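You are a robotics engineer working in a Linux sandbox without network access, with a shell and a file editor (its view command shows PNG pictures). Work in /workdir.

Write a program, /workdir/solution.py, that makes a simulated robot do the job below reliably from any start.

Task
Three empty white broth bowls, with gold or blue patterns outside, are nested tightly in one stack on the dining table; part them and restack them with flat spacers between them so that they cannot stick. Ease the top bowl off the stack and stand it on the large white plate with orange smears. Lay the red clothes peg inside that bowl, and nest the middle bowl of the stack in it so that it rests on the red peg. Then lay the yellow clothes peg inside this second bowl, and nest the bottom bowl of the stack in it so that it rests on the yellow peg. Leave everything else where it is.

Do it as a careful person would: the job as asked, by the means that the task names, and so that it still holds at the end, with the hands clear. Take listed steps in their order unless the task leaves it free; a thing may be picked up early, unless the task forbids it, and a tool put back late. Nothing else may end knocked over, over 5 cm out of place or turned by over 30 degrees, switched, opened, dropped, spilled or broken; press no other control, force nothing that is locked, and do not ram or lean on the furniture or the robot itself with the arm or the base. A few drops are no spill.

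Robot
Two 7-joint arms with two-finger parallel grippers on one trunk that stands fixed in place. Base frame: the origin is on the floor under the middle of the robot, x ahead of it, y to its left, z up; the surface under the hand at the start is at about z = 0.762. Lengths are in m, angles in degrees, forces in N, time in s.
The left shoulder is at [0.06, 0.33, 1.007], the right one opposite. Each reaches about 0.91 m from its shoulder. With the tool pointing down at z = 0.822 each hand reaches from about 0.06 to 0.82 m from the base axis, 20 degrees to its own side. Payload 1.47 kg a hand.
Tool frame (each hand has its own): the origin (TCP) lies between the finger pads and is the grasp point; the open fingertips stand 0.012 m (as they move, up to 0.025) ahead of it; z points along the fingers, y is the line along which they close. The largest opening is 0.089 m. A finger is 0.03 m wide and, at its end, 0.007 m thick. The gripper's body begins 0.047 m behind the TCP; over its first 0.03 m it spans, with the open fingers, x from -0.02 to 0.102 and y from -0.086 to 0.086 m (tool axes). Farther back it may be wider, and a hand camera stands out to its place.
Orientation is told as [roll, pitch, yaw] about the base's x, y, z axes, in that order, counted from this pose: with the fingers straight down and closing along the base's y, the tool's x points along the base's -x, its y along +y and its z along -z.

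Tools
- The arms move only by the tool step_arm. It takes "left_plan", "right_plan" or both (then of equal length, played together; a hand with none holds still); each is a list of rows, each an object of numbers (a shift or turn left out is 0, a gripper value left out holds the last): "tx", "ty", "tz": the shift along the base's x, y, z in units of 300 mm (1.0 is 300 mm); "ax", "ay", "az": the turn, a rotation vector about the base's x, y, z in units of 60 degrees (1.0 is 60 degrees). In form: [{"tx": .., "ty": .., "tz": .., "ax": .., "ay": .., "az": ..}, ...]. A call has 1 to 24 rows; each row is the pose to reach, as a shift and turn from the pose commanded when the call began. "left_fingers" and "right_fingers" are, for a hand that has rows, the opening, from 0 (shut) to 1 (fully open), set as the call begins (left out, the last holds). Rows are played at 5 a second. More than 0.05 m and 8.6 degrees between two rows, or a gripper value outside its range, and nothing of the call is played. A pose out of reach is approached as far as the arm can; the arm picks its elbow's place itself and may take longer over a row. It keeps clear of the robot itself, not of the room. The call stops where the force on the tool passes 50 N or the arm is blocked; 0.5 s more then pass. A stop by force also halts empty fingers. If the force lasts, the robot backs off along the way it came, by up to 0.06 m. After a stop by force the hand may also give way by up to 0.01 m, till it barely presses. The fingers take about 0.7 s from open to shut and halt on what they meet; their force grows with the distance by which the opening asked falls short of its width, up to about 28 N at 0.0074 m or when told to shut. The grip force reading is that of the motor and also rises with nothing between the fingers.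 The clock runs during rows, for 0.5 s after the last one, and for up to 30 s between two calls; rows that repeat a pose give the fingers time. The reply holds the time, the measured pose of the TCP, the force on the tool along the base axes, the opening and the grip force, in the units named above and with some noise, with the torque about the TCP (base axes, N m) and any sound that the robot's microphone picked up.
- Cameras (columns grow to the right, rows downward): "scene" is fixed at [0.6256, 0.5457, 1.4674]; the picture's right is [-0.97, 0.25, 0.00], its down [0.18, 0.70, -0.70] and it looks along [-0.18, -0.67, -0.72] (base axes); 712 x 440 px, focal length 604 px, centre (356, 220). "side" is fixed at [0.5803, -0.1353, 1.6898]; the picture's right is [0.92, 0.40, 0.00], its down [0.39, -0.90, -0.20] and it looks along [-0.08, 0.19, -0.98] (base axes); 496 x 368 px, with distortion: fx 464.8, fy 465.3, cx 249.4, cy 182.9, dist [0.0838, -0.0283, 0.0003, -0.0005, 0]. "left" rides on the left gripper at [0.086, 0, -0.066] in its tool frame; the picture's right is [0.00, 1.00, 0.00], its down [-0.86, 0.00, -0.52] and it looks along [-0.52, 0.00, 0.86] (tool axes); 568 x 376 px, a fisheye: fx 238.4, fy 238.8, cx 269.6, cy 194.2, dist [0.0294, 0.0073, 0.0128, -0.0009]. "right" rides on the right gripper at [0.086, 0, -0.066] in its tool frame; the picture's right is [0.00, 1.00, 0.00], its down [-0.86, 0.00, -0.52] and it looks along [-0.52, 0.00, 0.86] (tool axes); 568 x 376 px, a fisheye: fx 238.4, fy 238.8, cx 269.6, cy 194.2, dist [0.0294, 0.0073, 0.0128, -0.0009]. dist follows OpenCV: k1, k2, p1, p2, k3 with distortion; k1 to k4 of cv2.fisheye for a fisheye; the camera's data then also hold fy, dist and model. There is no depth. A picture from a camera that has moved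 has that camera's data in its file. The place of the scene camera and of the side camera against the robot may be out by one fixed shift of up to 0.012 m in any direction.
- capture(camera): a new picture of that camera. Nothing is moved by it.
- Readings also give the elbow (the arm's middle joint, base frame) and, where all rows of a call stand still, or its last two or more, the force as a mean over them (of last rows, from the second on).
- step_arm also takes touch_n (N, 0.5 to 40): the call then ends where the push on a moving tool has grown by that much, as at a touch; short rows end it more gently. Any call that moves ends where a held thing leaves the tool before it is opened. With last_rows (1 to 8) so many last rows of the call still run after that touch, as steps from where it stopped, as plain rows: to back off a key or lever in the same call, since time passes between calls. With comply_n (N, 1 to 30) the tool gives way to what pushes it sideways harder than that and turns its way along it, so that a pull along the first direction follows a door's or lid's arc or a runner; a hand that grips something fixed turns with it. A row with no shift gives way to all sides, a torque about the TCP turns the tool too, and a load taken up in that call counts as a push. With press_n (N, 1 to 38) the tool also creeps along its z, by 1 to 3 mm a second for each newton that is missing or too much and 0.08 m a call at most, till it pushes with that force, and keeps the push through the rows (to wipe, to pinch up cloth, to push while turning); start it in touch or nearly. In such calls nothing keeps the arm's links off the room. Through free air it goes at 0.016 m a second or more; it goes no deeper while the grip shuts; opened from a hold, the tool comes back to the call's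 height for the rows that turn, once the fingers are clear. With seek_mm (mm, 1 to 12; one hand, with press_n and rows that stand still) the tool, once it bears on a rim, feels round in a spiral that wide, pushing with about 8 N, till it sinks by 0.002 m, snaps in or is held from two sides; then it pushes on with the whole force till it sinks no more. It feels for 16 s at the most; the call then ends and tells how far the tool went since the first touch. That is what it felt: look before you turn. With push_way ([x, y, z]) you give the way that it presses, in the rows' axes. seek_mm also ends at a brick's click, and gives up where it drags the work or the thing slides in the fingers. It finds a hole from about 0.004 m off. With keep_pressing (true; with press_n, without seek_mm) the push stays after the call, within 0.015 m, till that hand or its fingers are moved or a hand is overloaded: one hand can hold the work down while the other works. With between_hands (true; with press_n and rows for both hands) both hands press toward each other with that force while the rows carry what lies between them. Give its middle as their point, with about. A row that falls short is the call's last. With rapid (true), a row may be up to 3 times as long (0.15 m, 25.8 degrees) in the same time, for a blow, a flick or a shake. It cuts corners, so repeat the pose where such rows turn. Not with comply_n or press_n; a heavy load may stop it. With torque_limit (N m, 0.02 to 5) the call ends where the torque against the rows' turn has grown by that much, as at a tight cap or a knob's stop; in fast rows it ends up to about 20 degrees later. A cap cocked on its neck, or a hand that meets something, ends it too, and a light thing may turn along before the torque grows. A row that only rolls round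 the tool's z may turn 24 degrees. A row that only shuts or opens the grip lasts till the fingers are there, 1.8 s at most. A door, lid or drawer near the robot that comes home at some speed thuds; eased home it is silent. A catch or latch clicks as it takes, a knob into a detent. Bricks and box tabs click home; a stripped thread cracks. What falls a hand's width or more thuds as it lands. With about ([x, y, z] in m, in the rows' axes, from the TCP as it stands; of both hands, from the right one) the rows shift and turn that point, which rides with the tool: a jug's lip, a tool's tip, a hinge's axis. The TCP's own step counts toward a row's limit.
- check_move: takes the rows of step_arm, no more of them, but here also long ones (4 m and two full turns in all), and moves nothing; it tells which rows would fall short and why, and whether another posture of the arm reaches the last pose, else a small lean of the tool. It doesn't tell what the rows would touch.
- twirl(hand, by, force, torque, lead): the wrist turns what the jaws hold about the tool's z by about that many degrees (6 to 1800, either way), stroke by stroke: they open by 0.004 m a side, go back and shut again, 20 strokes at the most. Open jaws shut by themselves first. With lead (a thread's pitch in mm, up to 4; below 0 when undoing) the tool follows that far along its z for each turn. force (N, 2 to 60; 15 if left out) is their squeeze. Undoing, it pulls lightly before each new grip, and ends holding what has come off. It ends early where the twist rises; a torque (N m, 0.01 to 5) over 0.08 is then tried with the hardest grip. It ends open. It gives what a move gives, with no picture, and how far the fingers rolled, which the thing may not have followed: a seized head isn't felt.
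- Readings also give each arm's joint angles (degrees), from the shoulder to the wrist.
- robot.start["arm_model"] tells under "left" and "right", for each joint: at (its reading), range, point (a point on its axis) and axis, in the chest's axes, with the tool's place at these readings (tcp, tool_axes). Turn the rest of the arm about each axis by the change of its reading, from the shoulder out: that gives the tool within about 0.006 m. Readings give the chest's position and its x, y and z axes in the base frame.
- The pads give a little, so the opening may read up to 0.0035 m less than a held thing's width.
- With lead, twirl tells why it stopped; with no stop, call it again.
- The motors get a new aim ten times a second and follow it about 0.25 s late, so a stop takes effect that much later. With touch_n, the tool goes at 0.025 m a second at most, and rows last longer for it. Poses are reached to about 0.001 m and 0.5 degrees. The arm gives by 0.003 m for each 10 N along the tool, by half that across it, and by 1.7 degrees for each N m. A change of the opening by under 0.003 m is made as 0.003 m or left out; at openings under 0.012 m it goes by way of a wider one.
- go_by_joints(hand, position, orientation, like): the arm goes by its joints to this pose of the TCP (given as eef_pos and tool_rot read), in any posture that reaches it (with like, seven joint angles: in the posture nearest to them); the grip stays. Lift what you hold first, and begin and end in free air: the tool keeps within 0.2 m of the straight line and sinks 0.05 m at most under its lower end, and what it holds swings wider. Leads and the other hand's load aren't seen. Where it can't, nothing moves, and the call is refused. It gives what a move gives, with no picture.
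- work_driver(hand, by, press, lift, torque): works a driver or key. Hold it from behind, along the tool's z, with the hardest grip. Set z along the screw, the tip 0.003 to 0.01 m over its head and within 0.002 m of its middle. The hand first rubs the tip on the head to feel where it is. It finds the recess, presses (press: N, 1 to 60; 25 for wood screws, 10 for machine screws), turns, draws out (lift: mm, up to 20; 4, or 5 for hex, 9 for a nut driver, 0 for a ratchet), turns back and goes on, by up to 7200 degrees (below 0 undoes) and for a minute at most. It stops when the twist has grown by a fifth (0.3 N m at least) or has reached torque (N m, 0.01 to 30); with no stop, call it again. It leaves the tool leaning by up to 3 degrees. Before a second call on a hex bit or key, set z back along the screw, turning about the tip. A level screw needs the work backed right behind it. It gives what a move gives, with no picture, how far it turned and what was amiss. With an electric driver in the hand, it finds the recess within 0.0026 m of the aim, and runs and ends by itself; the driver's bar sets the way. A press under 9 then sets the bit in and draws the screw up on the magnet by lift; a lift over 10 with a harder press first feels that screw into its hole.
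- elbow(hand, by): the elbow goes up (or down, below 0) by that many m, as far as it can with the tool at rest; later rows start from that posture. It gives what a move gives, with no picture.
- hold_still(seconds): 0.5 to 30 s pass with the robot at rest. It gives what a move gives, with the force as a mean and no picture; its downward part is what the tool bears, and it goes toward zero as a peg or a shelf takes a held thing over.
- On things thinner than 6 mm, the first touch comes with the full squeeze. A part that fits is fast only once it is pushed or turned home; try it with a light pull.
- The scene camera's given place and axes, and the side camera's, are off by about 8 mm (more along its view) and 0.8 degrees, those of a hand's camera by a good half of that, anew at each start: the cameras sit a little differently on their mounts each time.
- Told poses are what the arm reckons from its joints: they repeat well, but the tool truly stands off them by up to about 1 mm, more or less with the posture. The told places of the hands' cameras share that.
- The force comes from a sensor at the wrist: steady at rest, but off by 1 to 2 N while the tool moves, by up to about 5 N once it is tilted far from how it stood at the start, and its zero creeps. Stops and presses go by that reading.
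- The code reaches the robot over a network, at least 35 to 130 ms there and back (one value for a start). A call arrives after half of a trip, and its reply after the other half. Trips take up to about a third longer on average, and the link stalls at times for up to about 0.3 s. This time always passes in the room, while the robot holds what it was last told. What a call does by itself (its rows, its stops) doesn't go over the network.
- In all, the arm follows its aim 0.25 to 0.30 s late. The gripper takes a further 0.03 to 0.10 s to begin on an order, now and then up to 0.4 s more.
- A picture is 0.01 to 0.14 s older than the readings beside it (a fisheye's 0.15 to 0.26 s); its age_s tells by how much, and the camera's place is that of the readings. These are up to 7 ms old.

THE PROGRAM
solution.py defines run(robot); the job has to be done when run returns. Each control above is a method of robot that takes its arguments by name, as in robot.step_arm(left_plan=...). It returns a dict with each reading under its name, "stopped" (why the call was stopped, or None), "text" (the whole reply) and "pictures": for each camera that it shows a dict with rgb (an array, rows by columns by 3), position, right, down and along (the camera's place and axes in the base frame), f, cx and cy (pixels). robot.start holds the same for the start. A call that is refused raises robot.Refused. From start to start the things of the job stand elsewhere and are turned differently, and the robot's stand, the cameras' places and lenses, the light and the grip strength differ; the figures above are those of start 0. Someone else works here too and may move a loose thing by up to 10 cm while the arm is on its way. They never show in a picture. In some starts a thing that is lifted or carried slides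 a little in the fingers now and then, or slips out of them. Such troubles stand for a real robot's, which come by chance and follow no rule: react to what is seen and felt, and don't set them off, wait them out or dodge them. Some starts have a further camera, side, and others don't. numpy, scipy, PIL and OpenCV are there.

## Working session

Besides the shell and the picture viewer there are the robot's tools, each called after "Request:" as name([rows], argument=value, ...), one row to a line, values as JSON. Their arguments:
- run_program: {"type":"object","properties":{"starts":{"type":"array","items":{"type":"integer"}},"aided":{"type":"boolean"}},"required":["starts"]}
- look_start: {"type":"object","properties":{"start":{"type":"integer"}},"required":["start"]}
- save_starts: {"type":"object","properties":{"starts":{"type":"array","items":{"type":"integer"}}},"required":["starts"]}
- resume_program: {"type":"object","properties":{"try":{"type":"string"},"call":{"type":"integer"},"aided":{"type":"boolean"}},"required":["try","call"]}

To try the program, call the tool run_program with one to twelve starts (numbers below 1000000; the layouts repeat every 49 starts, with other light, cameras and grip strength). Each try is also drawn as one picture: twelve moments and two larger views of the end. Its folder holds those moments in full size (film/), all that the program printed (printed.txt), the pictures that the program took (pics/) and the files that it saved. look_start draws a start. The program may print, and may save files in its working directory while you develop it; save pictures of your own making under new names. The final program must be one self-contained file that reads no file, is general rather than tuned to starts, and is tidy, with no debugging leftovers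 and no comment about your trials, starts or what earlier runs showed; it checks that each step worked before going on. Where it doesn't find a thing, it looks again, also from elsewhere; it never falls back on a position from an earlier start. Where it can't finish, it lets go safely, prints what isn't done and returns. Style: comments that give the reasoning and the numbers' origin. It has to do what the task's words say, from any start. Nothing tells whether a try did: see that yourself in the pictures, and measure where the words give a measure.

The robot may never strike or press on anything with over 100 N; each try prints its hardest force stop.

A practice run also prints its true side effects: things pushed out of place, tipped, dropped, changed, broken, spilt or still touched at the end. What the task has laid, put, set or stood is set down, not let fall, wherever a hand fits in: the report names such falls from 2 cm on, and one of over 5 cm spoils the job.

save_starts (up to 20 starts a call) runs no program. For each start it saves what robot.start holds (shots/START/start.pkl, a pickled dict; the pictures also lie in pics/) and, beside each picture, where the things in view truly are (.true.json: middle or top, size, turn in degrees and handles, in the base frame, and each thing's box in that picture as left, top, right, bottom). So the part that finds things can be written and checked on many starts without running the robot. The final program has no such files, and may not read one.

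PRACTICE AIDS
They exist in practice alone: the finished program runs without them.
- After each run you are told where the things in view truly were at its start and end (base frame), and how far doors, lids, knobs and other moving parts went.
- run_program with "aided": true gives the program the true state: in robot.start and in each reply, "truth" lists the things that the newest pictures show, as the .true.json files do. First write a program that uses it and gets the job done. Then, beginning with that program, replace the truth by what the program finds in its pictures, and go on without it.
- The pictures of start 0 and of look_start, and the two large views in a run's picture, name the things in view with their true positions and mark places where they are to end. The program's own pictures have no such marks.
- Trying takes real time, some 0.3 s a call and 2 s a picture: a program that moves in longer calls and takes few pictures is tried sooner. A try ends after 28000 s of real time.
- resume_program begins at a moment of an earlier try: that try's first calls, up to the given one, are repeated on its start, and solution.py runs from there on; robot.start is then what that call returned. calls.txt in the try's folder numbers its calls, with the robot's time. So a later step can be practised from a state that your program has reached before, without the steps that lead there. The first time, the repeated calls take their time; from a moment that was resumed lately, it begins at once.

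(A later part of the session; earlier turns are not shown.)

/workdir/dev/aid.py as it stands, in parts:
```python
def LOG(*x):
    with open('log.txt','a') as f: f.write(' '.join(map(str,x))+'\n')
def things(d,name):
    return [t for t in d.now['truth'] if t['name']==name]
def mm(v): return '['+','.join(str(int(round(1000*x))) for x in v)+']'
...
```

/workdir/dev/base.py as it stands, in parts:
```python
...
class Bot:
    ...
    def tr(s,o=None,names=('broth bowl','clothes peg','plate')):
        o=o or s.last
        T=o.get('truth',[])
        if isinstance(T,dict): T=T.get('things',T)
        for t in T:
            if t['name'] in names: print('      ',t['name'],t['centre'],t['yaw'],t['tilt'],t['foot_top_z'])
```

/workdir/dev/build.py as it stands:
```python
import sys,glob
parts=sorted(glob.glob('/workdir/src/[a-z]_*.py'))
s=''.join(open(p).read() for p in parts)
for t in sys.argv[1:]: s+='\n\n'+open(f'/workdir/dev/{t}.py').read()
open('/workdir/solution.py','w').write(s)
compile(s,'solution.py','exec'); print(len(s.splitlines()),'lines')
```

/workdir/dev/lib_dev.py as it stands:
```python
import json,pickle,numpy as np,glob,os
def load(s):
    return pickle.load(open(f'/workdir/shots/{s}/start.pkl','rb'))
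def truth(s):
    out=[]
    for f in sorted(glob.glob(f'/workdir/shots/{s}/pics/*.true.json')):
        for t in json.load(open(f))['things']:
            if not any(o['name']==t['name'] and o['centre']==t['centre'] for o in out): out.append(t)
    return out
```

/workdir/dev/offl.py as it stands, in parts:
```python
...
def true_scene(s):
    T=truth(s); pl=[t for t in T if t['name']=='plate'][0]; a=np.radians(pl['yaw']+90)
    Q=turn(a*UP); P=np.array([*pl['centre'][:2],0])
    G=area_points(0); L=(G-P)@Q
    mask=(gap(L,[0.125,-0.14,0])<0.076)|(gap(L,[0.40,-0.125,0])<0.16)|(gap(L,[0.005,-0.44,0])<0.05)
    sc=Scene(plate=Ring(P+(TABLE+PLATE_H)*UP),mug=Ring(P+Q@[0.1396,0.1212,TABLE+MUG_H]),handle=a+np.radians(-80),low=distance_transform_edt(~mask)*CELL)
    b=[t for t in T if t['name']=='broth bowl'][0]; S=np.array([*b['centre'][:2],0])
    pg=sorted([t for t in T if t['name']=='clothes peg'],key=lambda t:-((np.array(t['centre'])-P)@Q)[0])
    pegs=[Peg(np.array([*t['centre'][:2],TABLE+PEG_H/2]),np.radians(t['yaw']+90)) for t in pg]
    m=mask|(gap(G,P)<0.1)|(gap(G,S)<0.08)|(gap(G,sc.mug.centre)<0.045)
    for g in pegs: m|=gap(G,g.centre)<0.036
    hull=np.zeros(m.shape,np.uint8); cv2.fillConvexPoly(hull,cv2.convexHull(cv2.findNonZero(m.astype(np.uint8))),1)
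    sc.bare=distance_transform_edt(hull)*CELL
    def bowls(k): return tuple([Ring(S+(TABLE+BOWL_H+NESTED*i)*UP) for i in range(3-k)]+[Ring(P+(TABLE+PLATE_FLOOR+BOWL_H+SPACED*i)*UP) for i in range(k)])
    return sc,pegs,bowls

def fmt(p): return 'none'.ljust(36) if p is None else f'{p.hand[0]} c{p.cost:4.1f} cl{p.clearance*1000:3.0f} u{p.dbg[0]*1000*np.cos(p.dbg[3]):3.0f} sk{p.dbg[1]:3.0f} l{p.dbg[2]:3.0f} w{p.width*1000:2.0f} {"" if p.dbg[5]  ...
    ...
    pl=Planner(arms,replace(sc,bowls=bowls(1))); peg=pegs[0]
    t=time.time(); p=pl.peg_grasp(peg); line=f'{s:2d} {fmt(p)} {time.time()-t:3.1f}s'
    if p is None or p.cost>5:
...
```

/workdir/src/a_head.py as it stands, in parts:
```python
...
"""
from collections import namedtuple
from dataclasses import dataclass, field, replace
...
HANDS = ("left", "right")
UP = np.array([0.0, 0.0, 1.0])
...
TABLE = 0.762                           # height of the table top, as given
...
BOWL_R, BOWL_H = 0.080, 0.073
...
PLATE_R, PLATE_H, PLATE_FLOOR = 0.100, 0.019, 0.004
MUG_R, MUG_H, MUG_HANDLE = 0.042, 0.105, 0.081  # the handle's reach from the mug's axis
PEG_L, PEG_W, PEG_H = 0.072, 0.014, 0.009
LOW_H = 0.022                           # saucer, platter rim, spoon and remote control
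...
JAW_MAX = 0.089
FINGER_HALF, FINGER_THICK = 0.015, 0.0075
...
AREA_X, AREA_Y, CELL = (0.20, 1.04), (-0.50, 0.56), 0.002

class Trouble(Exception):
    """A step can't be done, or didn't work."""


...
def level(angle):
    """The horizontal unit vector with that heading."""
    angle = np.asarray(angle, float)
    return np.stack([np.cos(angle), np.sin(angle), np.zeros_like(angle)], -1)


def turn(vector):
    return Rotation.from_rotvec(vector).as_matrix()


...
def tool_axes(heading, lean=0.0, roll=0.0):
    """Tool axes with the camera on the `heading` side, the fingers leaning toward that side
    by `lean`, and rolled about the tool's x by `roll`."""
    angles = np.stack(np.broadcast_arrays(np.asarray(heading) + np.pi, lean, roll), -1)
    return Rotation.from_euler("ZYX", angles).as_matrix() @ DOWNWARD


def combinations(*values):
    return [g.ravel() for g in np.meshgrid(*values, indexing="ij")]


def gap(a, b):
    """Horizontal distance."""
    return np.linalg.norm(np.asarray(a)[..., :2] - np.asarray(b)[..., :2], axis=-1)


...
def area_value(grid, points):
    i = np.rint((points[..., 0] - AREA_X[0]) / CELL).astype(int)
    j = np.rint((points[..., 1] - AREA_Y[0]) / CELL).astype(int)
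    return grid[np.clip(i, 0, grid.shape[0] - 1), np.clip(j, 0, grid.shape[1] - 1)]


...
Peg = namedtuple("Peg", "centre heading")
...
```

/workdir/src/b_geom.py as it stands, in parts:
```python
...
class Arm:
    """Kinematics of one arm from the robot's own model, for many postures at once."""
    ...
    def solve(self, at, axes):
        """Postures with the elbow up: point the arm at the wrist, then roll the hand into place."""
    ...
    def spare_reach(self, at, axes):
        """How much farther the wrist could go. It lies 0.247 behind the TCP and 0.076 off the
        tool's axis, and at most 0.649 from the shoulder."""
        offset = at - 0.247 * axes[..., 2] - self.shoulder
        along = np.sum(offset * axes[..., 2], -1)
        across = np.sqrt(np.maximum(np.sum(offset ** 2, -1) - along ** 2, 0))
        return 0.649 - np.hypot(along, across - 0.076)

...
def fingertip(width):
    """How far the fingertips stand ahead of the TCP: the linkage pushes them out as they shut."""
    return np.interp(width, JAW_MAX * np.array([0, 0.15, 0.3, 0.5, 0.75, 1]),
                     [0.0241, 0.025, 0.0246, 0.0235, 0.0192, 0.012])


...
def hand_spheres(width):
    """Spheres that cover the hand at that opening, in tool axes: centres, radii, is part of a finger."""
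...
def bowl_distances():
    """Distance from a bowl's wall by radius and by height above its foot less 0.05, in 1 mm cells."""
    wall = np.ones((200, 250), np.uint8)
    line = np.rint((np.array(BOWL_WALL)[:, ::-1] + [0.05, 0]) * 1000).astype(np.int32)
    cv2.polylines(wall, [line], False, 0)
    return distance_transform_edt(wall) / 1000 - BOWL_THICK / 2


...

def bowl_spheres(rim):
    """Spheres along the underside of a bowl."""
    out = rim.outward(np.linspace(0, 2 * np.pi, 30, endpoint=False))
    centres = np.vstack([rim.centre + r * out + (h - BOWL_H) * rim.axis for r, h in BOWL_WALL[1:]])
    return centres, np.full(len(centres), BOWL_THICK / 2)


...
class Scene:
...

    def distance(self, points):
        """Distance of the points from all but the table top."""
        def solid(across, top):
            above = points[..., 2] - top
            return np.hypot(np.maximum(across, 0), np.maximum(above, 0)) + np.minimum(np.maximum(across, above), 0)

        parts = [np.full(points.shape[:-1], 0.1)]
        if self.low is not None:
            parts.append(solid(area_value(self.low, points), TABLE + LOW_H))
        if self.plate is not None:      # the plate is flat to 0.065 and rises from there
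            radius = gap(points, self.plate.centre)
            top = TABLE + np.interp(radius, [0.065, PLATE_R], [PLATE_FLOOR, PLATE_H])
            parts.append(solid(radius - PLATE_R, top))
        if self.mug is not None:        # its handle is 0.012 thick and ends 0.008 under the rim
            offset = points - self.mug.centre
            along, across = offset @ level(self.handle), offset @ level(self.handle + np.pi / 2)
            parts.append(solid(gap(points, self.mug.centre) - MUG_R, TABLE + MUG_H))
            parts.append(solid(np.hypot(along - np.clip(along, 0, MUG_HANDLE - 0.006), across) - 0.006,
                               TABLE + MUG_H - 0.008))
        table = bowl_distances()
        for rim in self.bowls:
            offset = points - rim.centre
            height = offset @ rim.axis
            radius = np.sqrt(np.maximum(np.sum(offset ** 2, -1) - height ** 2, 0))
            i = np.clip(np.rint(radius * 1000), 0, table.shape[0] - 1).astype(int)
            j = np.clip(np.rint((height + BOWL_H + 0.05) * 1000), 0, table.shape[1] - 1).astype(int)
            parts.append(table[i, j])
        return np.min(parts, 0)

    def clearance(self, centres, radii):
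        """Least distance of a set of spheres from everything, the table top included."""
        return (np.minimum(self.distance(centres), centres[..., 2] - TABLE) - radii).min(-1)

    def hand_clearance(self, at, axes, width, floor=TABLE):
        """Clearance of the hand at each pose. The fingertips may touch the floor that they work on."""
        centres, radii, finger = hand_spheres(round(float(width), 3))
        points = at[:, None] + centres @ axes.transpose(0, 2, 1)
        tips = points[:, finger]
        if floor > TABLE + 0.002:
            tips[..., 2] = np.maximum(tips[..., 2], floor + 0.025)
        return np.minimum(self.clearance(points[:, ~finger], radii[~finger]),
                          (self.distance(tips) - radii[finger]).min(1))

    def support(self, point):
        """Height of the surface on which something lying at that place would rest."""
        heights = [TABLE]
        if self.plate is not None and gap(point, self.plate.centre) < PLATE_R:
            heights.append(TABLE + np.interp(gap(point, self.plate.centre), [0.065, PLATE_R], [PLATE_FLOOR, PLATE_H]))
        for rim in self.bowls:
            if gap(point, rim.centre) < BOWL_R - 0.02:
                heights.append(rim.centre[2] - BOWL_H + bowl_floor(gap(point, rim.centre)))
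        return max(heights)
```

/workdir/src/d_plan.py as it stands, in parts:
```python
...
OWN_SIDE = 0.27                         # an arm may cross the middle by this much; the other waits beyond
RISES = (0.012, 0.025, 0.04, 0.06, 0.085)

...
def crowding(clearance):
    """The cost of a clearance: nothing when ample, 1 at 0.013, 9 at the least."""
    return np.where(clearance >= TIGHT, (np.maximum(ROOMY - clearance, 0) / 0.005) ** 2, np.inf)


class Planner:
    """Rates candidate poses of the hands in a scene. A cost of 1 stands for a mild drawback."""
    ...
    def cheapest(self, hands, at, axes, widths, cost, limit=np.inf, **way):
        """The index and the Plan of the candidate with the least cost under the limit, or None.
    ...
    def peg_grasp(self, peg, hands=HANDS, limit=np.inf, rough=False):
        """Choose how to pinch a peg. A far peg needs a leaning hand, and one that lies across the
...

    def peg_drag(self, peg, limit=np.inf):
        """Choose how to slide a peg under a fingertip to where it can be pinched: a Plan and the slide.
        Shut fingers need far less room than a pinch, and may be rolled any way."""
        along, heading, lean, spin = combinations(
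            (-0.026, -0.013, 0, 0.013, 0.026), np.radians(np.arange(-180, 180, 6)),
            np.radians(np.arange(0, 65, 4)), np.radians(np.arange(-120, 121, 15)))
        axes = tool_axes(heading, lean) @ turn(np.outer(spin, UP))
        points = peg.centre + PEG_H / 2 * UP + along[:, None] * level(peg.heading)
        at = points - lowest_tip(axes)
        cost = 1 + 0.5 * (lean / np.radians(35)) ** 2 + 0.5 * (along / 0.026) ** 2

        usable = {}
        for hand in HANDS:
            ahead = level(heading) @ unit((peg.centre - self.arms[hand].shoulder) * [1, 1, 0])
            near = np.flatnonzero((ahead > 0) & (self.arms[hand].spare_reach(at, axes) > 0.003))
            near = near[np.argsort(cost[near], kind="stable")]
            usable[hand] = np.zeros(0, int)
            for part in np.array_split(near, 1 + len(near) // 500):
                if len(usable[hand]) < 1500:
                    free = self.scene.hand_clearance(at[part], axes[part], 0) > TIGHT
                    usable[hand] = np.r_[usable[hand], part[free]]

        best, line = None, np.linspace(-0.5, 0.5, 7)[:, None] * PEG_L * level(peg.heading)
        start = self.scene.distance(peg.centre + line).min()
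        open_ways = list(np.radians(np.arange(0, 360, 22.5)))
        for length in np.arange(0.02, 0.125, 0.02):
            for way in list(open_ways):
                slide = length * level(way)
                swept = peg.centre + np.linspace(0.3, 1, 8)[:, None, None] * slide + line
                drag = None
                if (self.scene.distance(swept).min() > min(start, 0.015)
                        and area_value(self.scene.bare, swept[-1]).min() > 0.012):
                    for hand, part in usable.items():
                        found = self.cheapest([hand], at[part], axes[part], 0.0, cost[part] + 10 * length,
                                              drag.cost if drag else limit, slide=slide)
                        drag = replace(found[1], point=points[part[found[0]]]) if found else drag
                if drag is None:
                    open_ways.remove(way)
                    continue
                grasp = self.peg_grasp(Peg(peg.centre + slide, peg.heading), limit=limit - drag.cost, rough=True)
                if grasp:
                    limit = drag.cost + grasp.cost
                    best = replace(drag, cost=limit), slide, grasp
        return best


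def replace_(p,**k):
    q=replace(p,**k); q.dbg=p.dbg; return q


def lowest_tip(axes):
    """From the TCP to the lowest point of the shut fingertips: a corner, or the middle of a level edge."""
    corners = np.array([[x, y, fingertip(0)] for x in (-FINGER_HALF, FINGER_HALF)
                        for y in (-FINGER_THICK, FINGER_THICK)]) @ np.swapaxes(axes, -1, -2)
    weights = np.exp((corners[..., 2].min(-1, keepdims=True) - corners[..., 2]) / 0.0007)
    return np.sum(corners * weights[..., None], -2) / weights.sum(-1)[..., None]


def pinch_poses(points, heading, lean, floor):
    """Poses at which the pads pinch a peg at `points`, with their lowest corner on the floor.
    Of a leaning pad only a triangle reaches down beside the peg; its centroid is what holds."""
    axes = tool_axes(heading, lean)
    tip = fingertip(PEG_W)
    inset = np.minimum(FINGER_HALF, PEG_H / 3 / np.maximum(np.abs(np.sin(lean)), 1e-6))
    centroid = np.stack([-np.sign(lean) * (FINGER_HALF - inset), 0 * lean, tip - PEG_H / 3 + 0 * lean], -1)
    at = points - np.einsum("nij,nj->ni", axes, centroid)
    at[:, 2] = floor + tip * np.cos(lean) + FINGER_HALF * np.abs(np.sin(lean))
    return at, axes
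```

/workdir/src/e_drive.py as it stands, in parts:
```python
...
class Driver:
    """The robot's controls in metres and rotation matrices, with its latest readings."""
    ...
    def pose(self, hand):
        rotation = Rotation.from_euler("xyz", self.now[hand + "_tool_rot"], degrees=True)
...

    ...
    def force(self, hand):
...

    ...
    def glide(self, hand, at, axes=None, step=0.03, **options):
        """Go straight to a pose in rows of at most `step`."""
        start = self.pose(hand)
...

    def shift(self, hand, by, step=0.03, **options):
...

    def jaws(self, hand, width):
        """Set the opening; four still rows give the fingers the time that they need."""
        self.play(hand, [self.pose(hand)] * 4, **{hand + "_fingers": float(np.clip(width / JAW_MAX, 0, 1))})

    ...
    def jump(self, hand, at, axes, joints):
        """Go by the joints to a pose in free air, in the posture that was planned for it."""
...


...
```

```bash
cd /workdir; cat > /tmp/v.py <<'E'
import sys; sys.path.insert(0,'dev')
import offl
from offl import *
mode=sys.argv[1]
orig=offl.hand_spheres
if 'box' in mode:
    def hs(w):
        c,r,f=orig(w); k=~((c[:,0]<-0.035)&(c[:,2]>-0.13)); return c[k],r[k],f[k]
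    offl.hand_spheres=hs
for s in (4,5,10,16,19,20,25,26,27,30,32,35,38,39,43,46,14,22):
    st=load(s); arms={h:Arm(st,h) for h in HANDS}; sc,pegs,bowls=true_scene(s)
    pl=Planner(arms,replace(sc,bowls=bowls(1))); peg=pegs[0]
    out=f'{s:2d} '
    for inc in (0,15,25):
        along,skew,lean,flip,roll=combinations(np.arange(-0.028,0.029,0.014),np.radians(np.arange(-52.5,53,7.5)),np.radians(np.arange(0,61,4)),(0,np.pi),np.radians([-inc,inc] if inc else [0]))
        pts=peg.centre+along[:,None]*level(peg.heading); hd=peg.heading+skew+flip
        at,axes=pinch_poses(pts,hd,lean,TABLE)
        Q=turn(level(hd)*roll[:,None]); axes=Q@axes; at=pts+np.einsum('nij,nj->ni',Q,at-pts)+0.003*UP*(inc>0)
        slope=np.maximum(np.abs(np.tan(lean)),1e-6); pad=np.minimum(0.03/np.cos(lean),PEG_H*(slope+1/slope))
        w=0.004*np.ceil((pad*np.abs(np.tan(skew))+(PEG_W+0.012)/np.cos(skew))/0.004)
        cost=(lean/0.6)**2+(skew/0.52)**2+(along/0.018)**2
        r=pl.cheapest(['left'],at,axes,w,cost)
        out+='| '+('none'.ljust(30) if not r else f'c{r[1].cost:4.1f} cl{r[1].clearance*1000:3.0f} u{along[r[0]]*1000*np.cos(flip[r[0]]):3.0f} sk{np.degrees(skew[r[0]]):3.0f} l{np.degrees(lean[r[0]]):3.0f}  ')
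    print(out,flush=True)
E
(python /tmp/v.py x > /tmp/o1 & python /tmp/v.py box > /tmp/o2; wait); cat /tmp/o1; echo; cat /tmp/o2
```

```text
 4 | none                          | none                          | none                          
 5 | none                          | c11.4 cl  9 u-28 sk 30 l 60  | c 8.2 cl 10 u-28 sk 22 l 52  
10 | none                          | none                          | c12.4 cl  4 u  0 sk 30 l 48  
16 | none                          | none                          | c 6.6 cl 17 u 28 sk-53 l 32  
19 | c12.6 cl  6 u-14 sk 45 l 60  | c 6.3 cl 17 u-28 sk 38 l 48  | c 3.2 cl 17 u-14 sk 22 l 40  
20 | none                          | none                          | none                          
25 | none                          | none                          | none                          
26 | c13.2 cl  5 u-28 sk-30 l 60  | c10.0 cl  8 u-28 sk-22 l 60  | c 5.9 cl 11 u 28 sk 22 l 28  
27 | none                          | none                          | none                          
30 | none                          | c 6.9 cl 14 u-28 sk-30 l 52  | c 4.6 cl 13 u-28 sk-15 l 32  
32 | none                          | c10.8 cl  5 u 14 sk  0 l 52  | c 7.3 cl  7 u  0 sk  7 l 48  
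35 | c 9.2 cl 11 u-28 sk 38 l 56  | c 7.0 cl 14 u-28 sk 30 l 60  | c 3.6 cl 14 u-14 sk 15 l 48  
38 | none                          | c12.3 cl  3 u 14 sk-30 l 40  | c 9.7 cl  6 u 14 sk-38 l 40  
39 | none                          | none                          | none                          
43 | none                          | none                          | none                          
46 | none                          | none                          | none                          
14 | c 8.1 cl 10 u 28 sk-30 l 44  | c 3.5 cl 15 u 14 sk-22 l 44  | c 1.5 cl 15 u -0 sk -7 l 36  
22 | c 9.3 cl 11 u 28 sk-45 l 52  | c 1.7 cl 16 u 14 sk  0 l 32  | c 0.6 cl 23 u  0 sk  7 l 24  

 4 | none                          | none                          | none                          
 5 | none                          | c11.4 cl  9 u-28 sk 30 l 60  | c 7.9 cl 11 u 28 sk-53 l 16  
10 | none                          | c 8.0 cl  8 u 14 sk 45 l 28  | c10.1 cl  7 u 28 sk 45 l 28  
16 | c13.7 cl  3 u 14 sk-53 l 36  | c 4.9 cl 16 u 14 sk-53 l 32  | c 3.4 cl 13 u 14 sk-30 l 24  
19 | c12.6 cl  6 u-14 sk 45 l 60  | c 6.3 cl 17 u-28 sk 38 l 48  | c 3.2 cl 17 u-14 sk 22 l 40  
20 | none                          | c 6.7 cl 10 u 28 sk 15 l 36  | none                          
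25 | none                          | c 8.4 cl  5 u 14 sk  0 l 36  | c 9.5 cl  7 u 28 sk  0 l 40  
26 | c 7.0 cl 10 u 28 sk 38 l 20  | c 3.9 cl 15 u 28 sk 30 l 16  | c 4.4 cl 18 u 28 sk 38 l 16  
27 | none                          | none                          | none                          
30 | none                          | c 6.9 cl 14 u-28 sk-30 l 52  | c 4.6 cl 13 u-28 sk-15 l 32  
32 | none                          | c10.8 cl  5 u 14 sk  0 l 52  | c 7.3 cl  7 u  0 sk  7 l 48  
35 | c 9.2 cl 11 u-28 sk 38 l 56  | c 7.0 cl 14 u-28 sk 30 l 60  | c 3.6 cl 14 u-14 sk 15 l 48  
38 | none                          | c 7.9 cl  7 u-14 sk-22 l 40  | c 7.8 cl  8 u-14 sk-45 l 32  
39 | none                          | c 9.5 cl  8 u 28 sk 45 l 32  | c 6.8 cl 11 u 28 sk 38 l 28  
43 | none                          | c 9.2 cl 10 u 28 sk 45 l 40  | none                          
46 | none                          | none                          | none                          
14 | c 8.1 cl 10 u 28 sk-30 l 44  | c 3.5 cl 15 u 14 sk-22 l 44  | c 1.2 cl 16 u -0 sk 15 l 24  
22 | c 9.3 cl 11 u 28 sk-45 l 52  | c 1.7 cl 16 u 14 sk  0 l 32  | c 0.6 cl 23 u  0 sk  7 l 24  
```

```bash
cd /workdir; cat > /tmp/v.py <<'E'
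import sys; sys.path.insert(0,'dev')
from offl import *
s=int(sys.argv[1])
st=load(s); arms={h:Arm(st,h) for h in HANDS}; sc,pegs,bowls=true_scene(s)
pl=Planner(arms,replace(sc,bowls=bowls(1))); M=sc.mug.centre
print(s,M,pegs[0].centre-M,np.degrees(pegs[0].heading))
heading,lean,spin=combinations(np.radians(np.arange(-96,80,6)),np.radians(np.arange(4,69,4)),np.radians(np.arange(-120,121,20)))
axes=tool_axes(heading,lean)@turn(np.outer(spin,UP)); tip=lowest_tip(axes)
ys=np.arange(0.04,-0.15,-0.02); print('     ',''.join(f'{y:11.2f}' for y in ys))
for x in np.arange(0.20,0.03,-0.02):
    o=f'{x:5.2f} '
    for y in ys:
        at=np.array([M[0]+x,M[1]+y,TABLE+PEG_H])-tip
        r=pl.cheapest(['left'],at,axes,0.0,0.1*lean**2,limit=10)
        o+='      -    ' if not r else f'{r[1].clearance*1000:3.0f}/{np.degrees(heading[r[0]]):3.0f}/{np.degrees(lean[r[0]]):2.0f} '
    print(o,flush=True)
E
(python /tmp/v.py 20 > /tmp/o1 & python /tmp/v.py 39 > /tmp/o2; wait); cat /tmp/o1; echo; cat /tmp/o2; python - <<'E'
import sys; sys.path.insert(0,'dev')
from offl import *
for s in (4,5,10,16,19,20,25,26,27,30,32,35,38,39,43,46,14,22):
    sc,pegs,bowls=true_scene(s); print(s,sc.mug.centre[:2],(pegs[0].centre-sc.mug.centre)[:2],np.degrees(pegs[0].heading)%180)
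E
```

```text
20 [0.75  0.226 0.867] [ 0.109 -0.049 -0.101] 156.0
             0.04       0.02       0.00      -0.02      -0.04      -0.06      -0.08      -0.10      -0.12      -0.14
 0.20   8/-24/68       -          -          -          -          -          -          -          -          -    
 0.18  24/-30/64  21/-36/64  16/-42/68   4/-42/60       -          -          -          -          -          -    
 0.16  22/-24/48  20/-36/56  19/-48/64  12/-48/68   4/ 24/52   9/ 12/48  11/  6/48   9/ 18/56       -          -    
 0.14  19/-30/40  21/-42/52  17/-48/56   9/-54/68       -          -     11/ 30/60  18/ 24/60  11/ 24/56       -    
 0.12  20/-42/40  18/-48/48  17/-54/56  13/-60/60       -      5/ 36/64  12/ 30/60  17/ 24/56  18/ 24/56  13/ 24/52 
 0.10  22/-48/40  19/-54/48  13/-60/52   6/-66/64       -      8/ 42/56  14/ 36/60  24/ 30/52  22/ 18/40  21/ 12/40 
 0.08  21/-54/36  18/-60/48  12/-66/56       -          -      9/ 42/52  17/ 36/48  18/ 30/40  22/ 18/36  19/  0/32 
 0.06  20/-66/44  14/-72/52   5/-72/60       -          -          -     16/ 48/52  18/ 24/36  18/ 12/28  18/ -6/28 
 0.04  12/-48/56       -          -          -          -          -      7/ 48/48  17/ 42/40  19/  6/24  19/-12/24 

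39 [0.75  0.276 0.867] [ 0.108 -0.027 -0.101] 127.00000000000001
             0.04       0.02       0.00      -0.02      -0.04      -0.06      -0.08      -0.10      -0.12      -0.14
 0.20   8/-24/68       -          -          -          -          -          -          -          -          -    
 0.18  24/-30/64  21/-36/64  12/-36/68  10/ 12/48   8/  6/48  10/  6/48   7/  6/48       -          -          -    
 0.16  20/-24/48  17/-36/56  13/-42/64  12/-48/68  15/ 24/48  17/ 12/44  17/ 18/48  15/ 24/52       -          -    
 0.14  20/-30/44  20/-42/56  17/-48/56   9/-54/68   6/ 36/48  12/ 36/56  17/ 30/56  18/ 24/52  11/ 24/52       -    
 0.12  25/-42/44  22/-48/52  17/-54/56   3/-54/68   3/ 30/40  12/ 42/60  20/ 36/56  19/ 24/44  20/ 24/44  13/ 24/52 
 0.10  23/-48/40  19/-54/48  12/-60/56       -          -     13/ 48/60  20/ 42/56  19/ 30/40  20/ 18/36  18/  6/32 
 0.08  25/-54/40  18/-60/48  12/-66/56       -      7/ 54/56  14/ 48/52  18/ 42/44  19/ 30/36  19/ 18/32  18/ -6/28 
 0.06  20/-60/48  12/-66/56   5/-72/60       -          -      6/ 54/60  16/ 48/52  19/ 30/32  18/ 12/28  18/ -6/24 
 0.04  12/-48/56       -          -          -          -      5/ 60/60  11/ 60/56  18/ 48/40  19/  6/20  21/-12/20 
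4 [0.75  0.226] [ 0.171 -0.038] 58.00000000000001
5 [0.75  0.226] [ 0.107 -0.008] 77.0
10 [0.75  0.276] [ 0.124 -0.014] 115.0
16 [0.75  0.276] [0.141 0.015] 64.0
19 [0.75  0.276] [0.123 0.02 ] 79.0
20 [0.75  0.226] [ 0.109 -0.049] 156.0
25 [0.75  0.226] [ 0.112 -0.054] 176.0
26 [0.7   0.226] [ 0.096 -0.001] 129.0
27 [0.75  0.226] [ 0.168 -0.036] 80.0
30 [0.75  0.226] [ 0.085 -0.08 ] 84.0
32 [0.75  0.226] [ 0.123 -0.006] 137.0
35 [0.75  0.226] [0.122 0.008] 86.0
38 [0.75  0.276] [ 0.136 -0.029] 39.0
39 [0.75  0.276] [ 0.108 -0.027] 127.00000000000001
43 [0.75  0.226] [ 0.13  -0.039] 128.0
46 [0.75  0.226] [ 0.104 -0.036] 81.0
14 [0.75  0.226] [0.12  0.025] 171.0
22 [ 0.902 -0.016] [-0.064  0.092] 171.0
```

```bash
cd /workdir; python - <<'E'
s=open('src/d_plan.py').read()
old=s[s.index("def lowest_tip"):s.index("def pinch_poses")]
new='''def lowest_tip(axes, width):
    """From the TCP to the lowest point of the fingertips: a corner, or the middle of a level edge."""
    outer = width / 2 + FINGER_THICK
    corners = np.array([[x, y, fingertip(width)] for x in (-FINGER_HALF, FINGER_HALF)
                        for y in (-outer, outer)]) @ np.swapaxes(axes, -1, -2)
    weights = np.exp((corners[..., 2].min(-1, keepdims=True) - corners[..., 2]) / 0.0007)
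    return np.sum(corners * weights[..., None], -2) / weights.sum(-1)[..., None]


'''
open('src/d_plan.py','w').write(s.replace(old,new))
s=open('/tmp/v.py').read()
s=s.replace("tip=lowest_tip(axes)","W=float(sys.argv[2]); k=abs(axes[:,2,1])>0.12; heading,lean,spin,axes=heading[k],lean[k],spin[k],axes[k]; tip=lowest_tip(axes,W)").replace("at,axes,0.0,","at,axes,W,").replace("/{np.degrees(lean[r[0]]):2.0f} '","/{np.degrees(lean[r[0]]):2.0f}/{np.degrees(spin[r[0]]):4.0f} '").replace("'      -    '","'         -      '").replace("y:11.2f","y:16.2f")
open('/tmp/v.py','w').write(s)
E
(python /tmp/v.py 20 0.089 > /tmp/o1 & python /tmp/v.py 20 0.06 > /tmp/o2; wait); cat /tmp/o1; echo; cat /tmp/o2
```

```text
20 [0.75  0.226 0.867] [ 0.109 -0.049 -0.101] 156.0
                  0.04            0.02            0.00           -0.02           -0.04           -0.06           -0.08           -0.10           -0.12           -0.14
 0.20   7/-36/68/ -20          -               -               -               -               -               -               -               -               -      
 0.18  18/-42/68/ -40  12/-36/60/ -40   5/-36/68/ -60          -               -               -               -               -               -               -      
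 0.16  18/-48/68/ -40  19/-24/68/  20  20/-30/68/  20   7/-36/64/ -80   5/ 24/60/  60   8/ 24/56/  40  11/ 18/56/  40   8/ 18/52/  20          -               -      
 0.14  21/ -6/44/  20  18/-36/60/-120  18/-24/48/  20  11/-30/52/  20   8/  0/48/ -60  10/ -6/48/ -60  13/ 18/52/  60  12/-30/44/ -20  12/ 12/60/ 100          -      
 0.12  18/ -6/36/  20  18/-48/60/-120  18/-54/60/-120   7/-54/64/-120   7/  0/40/ -20  12/-12/40/ -40  15/ 12/56/ -20  16/  6/56/ -20  18/  0/56/ -40  15/  6/56/ 100 
 0.10  19/-42/44/-120  17/-54/60/-120  10/-60/64/-120          -        4/ 18/40/  80   6/ 12/40/  80  14/ 36/60/ -60  17/ 24/60/ 120  21/ 12/52/ -60  19/-24/44/ -40 
 0.08  18/-54/48/-120  12/-66/60/ -80          -               -               -               -       12/ 42/64/ 120  18/ 30/60/ 120  18/-24/32/ -20  21/-36/36/ -40 
 0.06  17/-60/68/  20   6/-72/64/ -80          -               -               -               -       11/ 48/60/  80  20/ 36/52/  80  20/ 18/40/ -60  20/-24/36/-100 
 0.04   4/-54/68/  20          -               -               -               -               -        7/ 54/64/  80  15/ 36/56/ -20  19/ 18/36/ -40  21/-30/32/-100 

20 [0.75  0.226 0.867] [ 0.109 -0.049 -0.101] 156.0
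                  0.04            0.02            0.00           -0.02           -0.04           -0.06           -0.08           -0.10           -0.12           -0.14
 0.20  20/-36/68/ -20   5/-36/68/ -20          -               -               -               -               -               -               -               -      
 0.18  19/-36/68/ -40  17/-42/68/ -40  13/-36/64/ -60          -               -               -               -               -               -               -      
 0.16  19/-12/52/  20  19/-24/60/  20  16/-30/60/  20  12/-42/68/  40   8/ 30/56/  40   8/ 18/52/  40  10/ 12/52/  40   8/ 18/52/  20          -               -      
 0.14  21/-18/44/  20  19/-42/60/-120  18/-48/60/-120   9/-54/68/-120  10/  6/44/ -40  10/  0/44/-100  16/ 18/52/  80  16/ 12/56/ -40  13/ 12/56/ 100          -      
 0.12  18/-36/44/-120  19/-48/52/-120  12/-54/56/-120   4/-60/64/-120   8/ 12/40/  80   8/  0/40/-100  11/ 30/60/ -60  19/ 24/60/ -60  18/ 12/52/ -60  15/ 12/52/ 100 
 0.10  22/-48/44/-120  19/-60/60/-120  14/-66/64/-120          -               -        5/ 30/44/  80  13/ 42/60/  60  20/ 30/56/ 120  19/  0/40/  80  18/-18/40/-100 
 0.08  19/-60/44/-120  17/-66/56/ -80   7/-66/64/ -80          -               -        9/ 48/60/  80  15/ 42/56/  80  20/ 36/52/ 120  18/ 18/40/ -60  22/-18/36/  80 
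 0.06  17/-60/68/  20   7/-72/60/ -80          -               -               -               -       12/ 48/60/  80  18/ 30/44/  80  19/ 18/36/  80  21/-24/32/  80 
 0.04   4/-54/68/  20          -               -               -               -               -        8/ 54/56/  80  16/ 42/48/  80  18/ 12/28/  80  20/-30/28/  80 
```

```bash
cd /workdir; python - <<'E'
s=open('src/b_geom.py').read()
old=s[s.index("    def distance(self, points):"):s.index("    def clearance(self, centres")]
new='''    def distance(self, points):
        """Distance of the points from all but the table top; beyond 0.06 it is not worked out."""
        shape, points = points.shape[:-1], points.reshape(-1, 3)
        least = np.full(len(points), 0.06)
        x, y, z = np.ascontiguousarray(points.T)

        def near(ring, radius):
            i = np.flatnonzero(z < ring.centre[2] + radius * np.sin(ring.tilt) + 0.06)
            i = i[(x[i] - ring.centre[0]) ** 2 + (y[i] - ring.centre[1]) ** 2 < (radius + 0.06) ** 2]
            return i, x[i] - ring.centre[0], y[i] - ring.centre[1]

        def solid(i, across, top):
            above = z[i] - top
            inside = np.minimum(np.maximum(across, above), 0)
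            least[i] = np.minimum(least[i], np.hypot(np.maximum(across, 0), np.maximum(above, 0)) + inside)

        if self.low is not None:
            i = np.flatnonzero(z < TABLE + LOW_H + 0.06)
            solid(i, area_value(self.low, points[i]), TABLE + LOW_H)
        if self.plate is not None:
            i, dx, dy = near(self.plate, PLATE_R)
            solid(i, np.hypot(dx, dy) - PLATE_R, TABLE + plate_floor(np.hypot(dx, dy)))
        if self.mug is not None:        # its handle is 0.012 thick and ends 0.008 under the rim
            i, dx, dy = near(self.mug, MUG_HANDLE)
            solid(i, np.hypot(dx, dy) - np.interp(z[i], [TABLE, TABLE + MUG_H], [MUG_FOOT, MUG_R]), TABLE + MUG_H)
            cos, sin, _ = level(self.handle)
            along = np.clip(dx * cos + dy * sin, 0, MUG_HANDLE - 0.006)
            solid(i, np.hypot(dx - along * cos, dy - along * sin) - 0.006, TABLE + MUG_H - 0.008)
        for rim in self.bowls:
            i, dx, dy = near(rim, BOWL_R + BOWL_H * np.sin(rim.tilt))
            dz = z[i] - rim.centre[2]
            height = dx * rim.axis[0] + dy * rim.axis[1] + dz * rim.axis[2]
            radius = np.sqrt(np.maximum(dx ** 2 + dy ** 2 + dz ** 2 - height ** 2, 0))
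            cells = np.rint(1000 * np.array([radius, height + BOWL_H + 0.05])).astype(int)
            least[i] = np.minimum(least[i], bowl_distances()[tuple(np.clip(cells, 0, 199))])
        return least.reshape(shape)

'''
s=s.replace(old,new).replace("wall = np.ones((200, 250), np.uint8)","wall = np.ones((200, 200), np.uint8)")
s=s.replace('''def bowl_spheres(rim):''','''def plate_floor(radius):
    """Height of the plate's face above the table: flat in the middle, rising from 0.065 out."""
    return np.interp(radius, [0.065, PLATE_R], [PLATE_FLOOR, PLATE_H])


def bowl_spheres(rim):''')
s=s.replace("heights.append(TABLE + np.interp(gap(point, self.plate.centre), [0.065, PLATE_R], [PLATE_FLOOR, PLATE_H]))","heights.append(TABLE + plate_floor(gap(point, self.plate.centre)))")
old=s[s.index("    def hand_clearance"):s.index("    def support")]
new='''    def hand_clearance(self, at, axes, width, floor=TABLE, every=1):
        """Clearance of the hand at each pose. The fingertips may touch the floor that they work on.
        Taking only every so many spheres gives a quick upper bound."""
        centres, radii, finger = (part[::every] for part in hand_spheres(round(float(width), 3)))
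        points = at[:, None] + centres @ axes.transpose(0, 2, 1)
        if floor > TABLE + 0.002:
            points[:, finger, 2] = np.maximum(points[:, finger, 2], floor + 0.025)
        over_table = np.where(finger, np.inf, points[..., 2] - TABLE)
        return (np.minimum(self.distance(points), over_table) - radii).min(1)

'''
s=s.replace(old,new)
s=s.replace("return (np.minimum(self.distance(centres), centres[..., 2] - TABLE) - radii).min(-1)","return (np.minimum(self.distance(centres), centres[..., 2] - TABLE) - radii).min(-1)")
open('src/b_geom.py','w').write(s)
s=open('src/a_head.py').read()
s=s.replace("MUG_R, MUG_H, MUG_HANDLE = 0.042, 0.105, 0.081  # the handle's reach from the mug's axis","MUG_R, MUG_FOOT, MUG_H = 0.042, 0.036, 0.105\nMUG_HANDLE = 0.081                      # the handle's reach from the mug's axis")
s=s.replace("from collections import namedtuple","import heapq\nfrom collections import namedtuple")
open('src/a_head.py','w').write(s)
E
sed -i 's/beyond 0.06 it is not worked out/beyond FAR it is not worked out/; s/np.full(len(points), 0.06)/np.full(len(points), FAR)/; s/+ 0.06)/+ FAR)/g' src/b_geom.py; sed -i 's/^class Trouble/FAR = 0.07                              # more than the largest sphere of the arm plus an ample clearance\n\n\nclass Trouble/' src/a_head.py; grep -n FAR src/*.py
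python - <<'E'
s=open('/workdir/src/d_plan.py').read()
old=s[s.index("    def peg_drag"):s.index("def replace_")]
new='''    def peg_drag(self, peg, limit=np.inf):
        """Find how to slide a peg under a fingertip to where it can be pinched: one finger needs
        far less room than two, and the hand may be rolled any way. The peg's way is searched on a
        grid. Gives the Plan for the first stretch that one pose of the hand can do, and its slide."""
        along, heading, lean, spin, widths = combinations(
            (-0.027, -0.014, 0, 0.014, 0.027), np.radians(np.arange(-180, 180, 6)),
            np.radians(np.arange(0, 69, 4)), np.radians(np.arange(-120, 121, 20)), (0, 0.05, JAW_MAX))
        hand = min(HANDS, key=lambda name: gap(self.arms[name].shoulder, peg.centre))
        arm = self.arms[hand]
        axes = tool_axes(heading, lean) @ turn(np.outer(spin, UP))
        points = peg.centre + PEG_H / 2 * UP + along[:, None] * level(peg.heading)
        at = points - lowest_tip(axes, widths)
        own = 0.3 * (lean / np.radians(35)) ** 2 + 0.3 * (along / 0.027) ** 2 + 0.2 * (widths > 0)
        outward = level(heading) @ (peg.centre - arm.shoulder) > 0
        one_finger = (widths == 0) | (np.abs(axes[:, 2, 1]) * widths > 0.012)
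        line = np.linspace(-0.5, 0.5, 7)[:, None] * PEG_L * level(peg.heading)
        room = min(self.scene.distance(peg.centre + line).min(), 0.014)

        def slide_to(node):
            return DRAG_GRID * np.array([*node, 0])

        @lru_cache(maxsize=None)
        def holds(node):
            """The cost of each pose of the hand with the peg at that node."""
            there, centre = at + slide_to(node), peg.centre + slide_to(node)
            cost = np.full(len(at), np.inf, np.float32)
            if node != (0, 0) and (self.scene.distance(centre + line).min() < room
                                   or area_value(self.scene.bare, centre + line).min() < 0.01):
                return cost
            live = np.flatnonzero(outward & one_finger)
            live = live[arm.spare_reach(there[live], axes[live]) > 0.004]
            for width in np.unique(widths[live]):
                part = live[widths[live] == width]
                for every in (23, 5, 1):
                    clear = self.scene.hand_clearance(there[part], axes[part], width, every=every)
                    total = own[part] + crowding(clear)
                    keep = np.argsort(total, kind="stable")[:min(np.isfinite(total).sum(), 1500 * every)]
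                    part, total = part[keep], total[keep]
                cost[part] = total
            return cost

        # Dijkstra's search; a step costs its length, more where the hand is crowded.
        best, queue, done = None, [(1.0, [(0, 0)])], set()
        while queue and queue[0][0] < limit:
            cost, path = heapq.heappop(queue)
            node = path[-1]
            if node in done:
                continue
            done.add(node)
            if len(path) > 1:
                grasp = self.peg_grasp(Peg(peg.centre + slide_to(node), peg.heading), limit=limit - cost, rough=True)
                if grasp:
                    best, limit = path, cost + grasp.cost; self.dbg=(limit,grasp,len(done))
            for step in zip(*combinations((-1, 0, 1), (-1, 0, 1))):
                after = (node[0] + step[0], node[1] + step[1])
                if after not in done and np.hypot(*after) * DRAG_GRID < 0.17:
                    hold = np.maximum(holds(node), holds(after)).min()
                    if np.isfinite(hold):
                        heapq.heappush(queue, (cost + np.hypot(*step) * (0.3 + 0.15 * hold), path + [after]))
        if best is None:
            return None

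        choice = None
        for count in range(1, len(best)):
            slide = slide_to(best[count])
            cost = np.max([holds(node) for node in best[:count + 1]], 0)
            found = self.cheapest([hand], at, axes, widths, np.where(np.isfinite(cost), own, np.inf), slide=slide)
            if found and (choice is None or found[1].cost < choice[0].cost + 1):
                choice = replace(found[1], point=points[found[0]]), slide
        self.dbg+=(best,)
        return choice


'''
s=s.replace(old,new)
s=s.replace('''    outer = width / 2 + FINGER_THICK
    corners = np.array([[x, y, fingertip(width)] for x in (-FINGER_HALF, FINGER_HALF)
                        for y in (-outer, outer)]) @ np.swapaxes(axes, -1, -2)
''','''    outer, tip = width / 2 + FINGER_THICK, fingertip(width)
    corners = np.stack([np.stack([x * FINGER_HALF + 0 * tip, y * outer, tip], -1) for x in (-1, 1) for y in (-1, 1)], -2)
    corners = corners @ np.swapaxes(axes, -1, -2)
''')
s=s.replace("RISES = (","DRAG_GRID = 0.015\nRISES = (")
open('/workdir/src/d_plan.py','w').write(s)
s=open('/workdir/dev/offl.py').read()
s=s.replace("    sc.bare=distance_transform_edt(hull)*CELL","""    E=np.array([(62,-100),(62,80),(68,150),(85,205),(110,262),(150,305),(200,330),(260,340),(330,335),(400,310),(470,240),(490,-100)],float)
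    E=P+np.c_[(252-E[:,1])*0.002,(190-E[:,0])*0.002,E[:,0]*0]@Q.T
    hull=np.zeros(m.shape,np.uint8); cv2.fillConvexPoly(hull,np.rint(np.c_[(E[:,1]-AREA_Y[0])/CELL,(E[:,0]-AREA_X[0])/CELL]).astype(np.int32),1)
    sc.bare=distance_transform_edt(hull)*CELL""")
s=s[:s.index("    t=time.time(); p=pl.peg_grasp(peg)")]+'''    t=time.time(); line=f'{s:2d} '
    for k in range(6):
        p=pl.peg_grasp(peg); line+=fmt(p).strip()
        if p and p.cost<5: break
        r=pl.peg_drag(peg,p.cost if p else np.inf)
        if r is None: line+=' | no drag'; break
        peg=Peg(peg.centre+r[1],peg.heading)
        line+=f' | drag[{pl.dbg[0]:.1f},{pl.dbg[2]}] cl{r[0].clearance*1000:.0f} l{np.degrees(np.arccos(-r[0].axes[2,2])):.0f} w{r[0].width*1000:.0f} {np.rint(r[1][:2]*1000).astype(int)} -> '
    print(line,np.rint(1000*(peg.centre-sc.mug.centre)[:2]),f'{time.time()-t:.0f}s',flush=True)
'''
open('/workdir/dev/offl.py','w').write(s)
E
(timeout 550 python dev/offl.py 4 10 20 26 30 35 39 46 22 > /tmp/o1 & timeout 550 python dev/offl.py 5 16 19 25 27 32 38 43 14 > /tmp/o2; wait); sort -n /tmp/o1 /tmp/o2
```

```text
src/a_head.py:47:FAR = 0.07                              # more than the largest sphere of the arm plus an ample clearance
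src/b_geom.py:149:        """Distance of the points from all but the table top; beyond FAR it is not worked out."""
src/b_geom.py:151:        least = np.full(len(points), FAR)
src/b_geom.py:155:            i = np.flatnonzero(z < ring.centre[2] + radius * np.sin(ring.tilt) + FAR)
src/b_geom.py:156:            i = i[(x[i] - ring.centre[0]) ** 2 + (y[i] - ring.centre[1]) ** 2 < (radius + FAR) ** 2]
src/b_geom.py:165:            i = np.flatnonzero(z < TABLE + LOW_H + FAR)
 4 none | drag[9.4,82] cl5 l48 w50 [ 0 15] -> none | drag[8.2,68] cl14 l68 w0 [-30  75] -> l c10.8 cl  7 u 28 sk-38 l 40 w60 | drag[5.7,15] cl19 l36 w0 [-15  30] -> l c 3.8 cl 17 u 14 sk-45 l 32 w72 [126.  82.] 242s
 5 none | drag[8.8,70] cl19 l56 w89 [-60  75] -> l c 5.3 cl 18 u-14 sk 30 l 44 w52 S | no drag [47. 67.] 146s
10 none | drag[7.0,82] cl14 l60 w89 [-15  75] -> l c 4.1 cl 17 u -7 sk 15 l 44 w44 S [109.  61.] 134s
16 none | drag[6.9,60] cl21 l48 w0 [-15  75] -> l c 4.0 cl 20 u 14 sk-45 l 32 w72 [126.  90.] 101s
19 none | drag[8.3,60] cl17 l40 w0 [-45  60] -> l c 5.6 cl 20 u -0 sk 45 l 40 w72 S | no drag [78. 80.] 192s
```

```bash
cd /workdir; cat > dev/x2.py <<'E'
def redpeg(d):
    t=max(things(d,'clothes peg'),key=lambda t:t['centre'][0]); return Peg(np.array([*t['centre'][:2],TABLE+PEG_H/2]),np.radians(t['yaw']+90)),t
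def pinch(d,h,peg,along,skew,lean,roll,log=False):
    ph=peg.heading
    hd=(ph+skew+np.pi/2)%np.pi-np.pi/2
    pts=(peg.centre+along*level(hd-skew))[None]
    at,axes=pinch_poses(pts,np.array([hd]),np.array([lean]),TABLE); at,axes=at[0],axes[0]
    Q=turn(level(hd)*roll); axes=Q@axes; at=pts[0]+Q@(at-pts[0])
    slope=max(abs(np.tan(lean)),1e-6); pad=min(0.03/np.cos(lean),PEG_H*(slope+1/slope))
    w=pad*abs(np.tan(skew))+(PEG_W+0.016)/np.cos(skew)
    def low(w): return lowest_tip(axes[None],np.array([w]))[0,2]
    at[2]=TABLE-low(w)
    d.glide(h,at+0.04*UP,axes,**{h+'_fingers':float(w/JAW_MAX)}); d.glide(h,at+0.006*UP,axes)
    d.glide(h,at-0.005*UP,axes,step=0.002,touch_n=2); z=d.pose(h).at[2]; e=z-at[2]
    zt=z+low(w)-low(PEG_W)+0.001
    if roll:
        d.shift(h,0.001*UP); d.jaws(h,0.022); d.glide(h,np.array([*at[:2],z+low(w)-low(0.022)+0.001]),axes)
    else: d.glide(h,np.array([*at[:2],zt]),axes)
    d.jaws(h,0); w1=d.width(h); F=d.force(h); z=d.pose(h).at[2]
    d.shift(h,0.04*UP,step=0.01); p,t=redpeg(d)
    if log: LOG(f'u{along*1000:.0f} sk{np.degrees(skew):.0f} l{np.degrees(lean):.0f} r{np.degrees(roll):.0f} w{w*1000:.0f} touch err {e*1000:.1f} width {w1} {d.width(h)} F{F} peg',mm(np.array(t['centre'])-pts[0]),'head err %.0f'%np.degrees((p.heading-hd+np.pi/2)%np.pi-np.pi/2),'tilt',t['tilt'],t['foot_top_z'])
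    return z
def put(d,h,z):
    a=d.pose(h).at; d.glide(h,np.array([*a[:2],z+0.007])); d.glide(h,np.array([*a[:2],z-0.006]),step=0.002,touch_n=1.5); d.jaws(h,0.028); d.shift(h,0.04*UP)
def carry(d,h,S,head):
    p,t=redpeg(d); P=d.pose(h); da=(head-p.heading+np.pi/2)%np.pi-np.pi/2; Q=turn(da*UP)
    d.glide(h,np.array([*S,P.at[2]])+Q@((P.at-p.centre)*[1,1,0]),Q@P.axes)
def run(robot):
    d=Driver(robot); h='right'
    for hh,y in (('left',0.40),('right',-0.2)):
        at=np.array([0.5,y,1.03]); ax=tool_axes(0.0,0.0,0.0); q,ok=d.arms[hh].solve(at[None],ax[None]); d.jump(hh,at,ax,q[0])
    sc,pegs=true_scene(d); S=sc.plate.centre[:2]+[0.17,-0.385]
    peg,t=redpeg(d); hd=(peg.heading+np.pi/2)%np.pi-np.pi/2
    d.glide(h,np.array([*peg.centre[:2],0.95]),tool_axes(hd,0.4))
    z=pinch(d,h,peg,0,0,0.4,0,True); d.shift(h,0.12*UP); carry(d,h,S,0); put(d,h,z)
    for along,skew,lean,roll in ((0,45,0,0),(0,45,30,0),(0,45,56,0),(-28,45,50,0),(28,45,50,0),(0,55,45,0),(0,62,45,0),(-28,0,62,0),(0,0,45,15),(0,30,45,15),(0,-30,45,15),(0,0,30,25),(28,40,40,-20),(-28,40,40,20)):
        peg,t=redpeg(d); z=pinch(d,h,peg,0,0,0.1,0); carry(d,h,S,-np.radians(skew)); put(d,h,z)
        peg,t=redpeg(d); z=pinch(d,h,peg,along/1000,*np.radians([skew,lean,roll]),True); put(d,h,z)
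E
python dev/build.py aid x2
```

```text
685 lines
```

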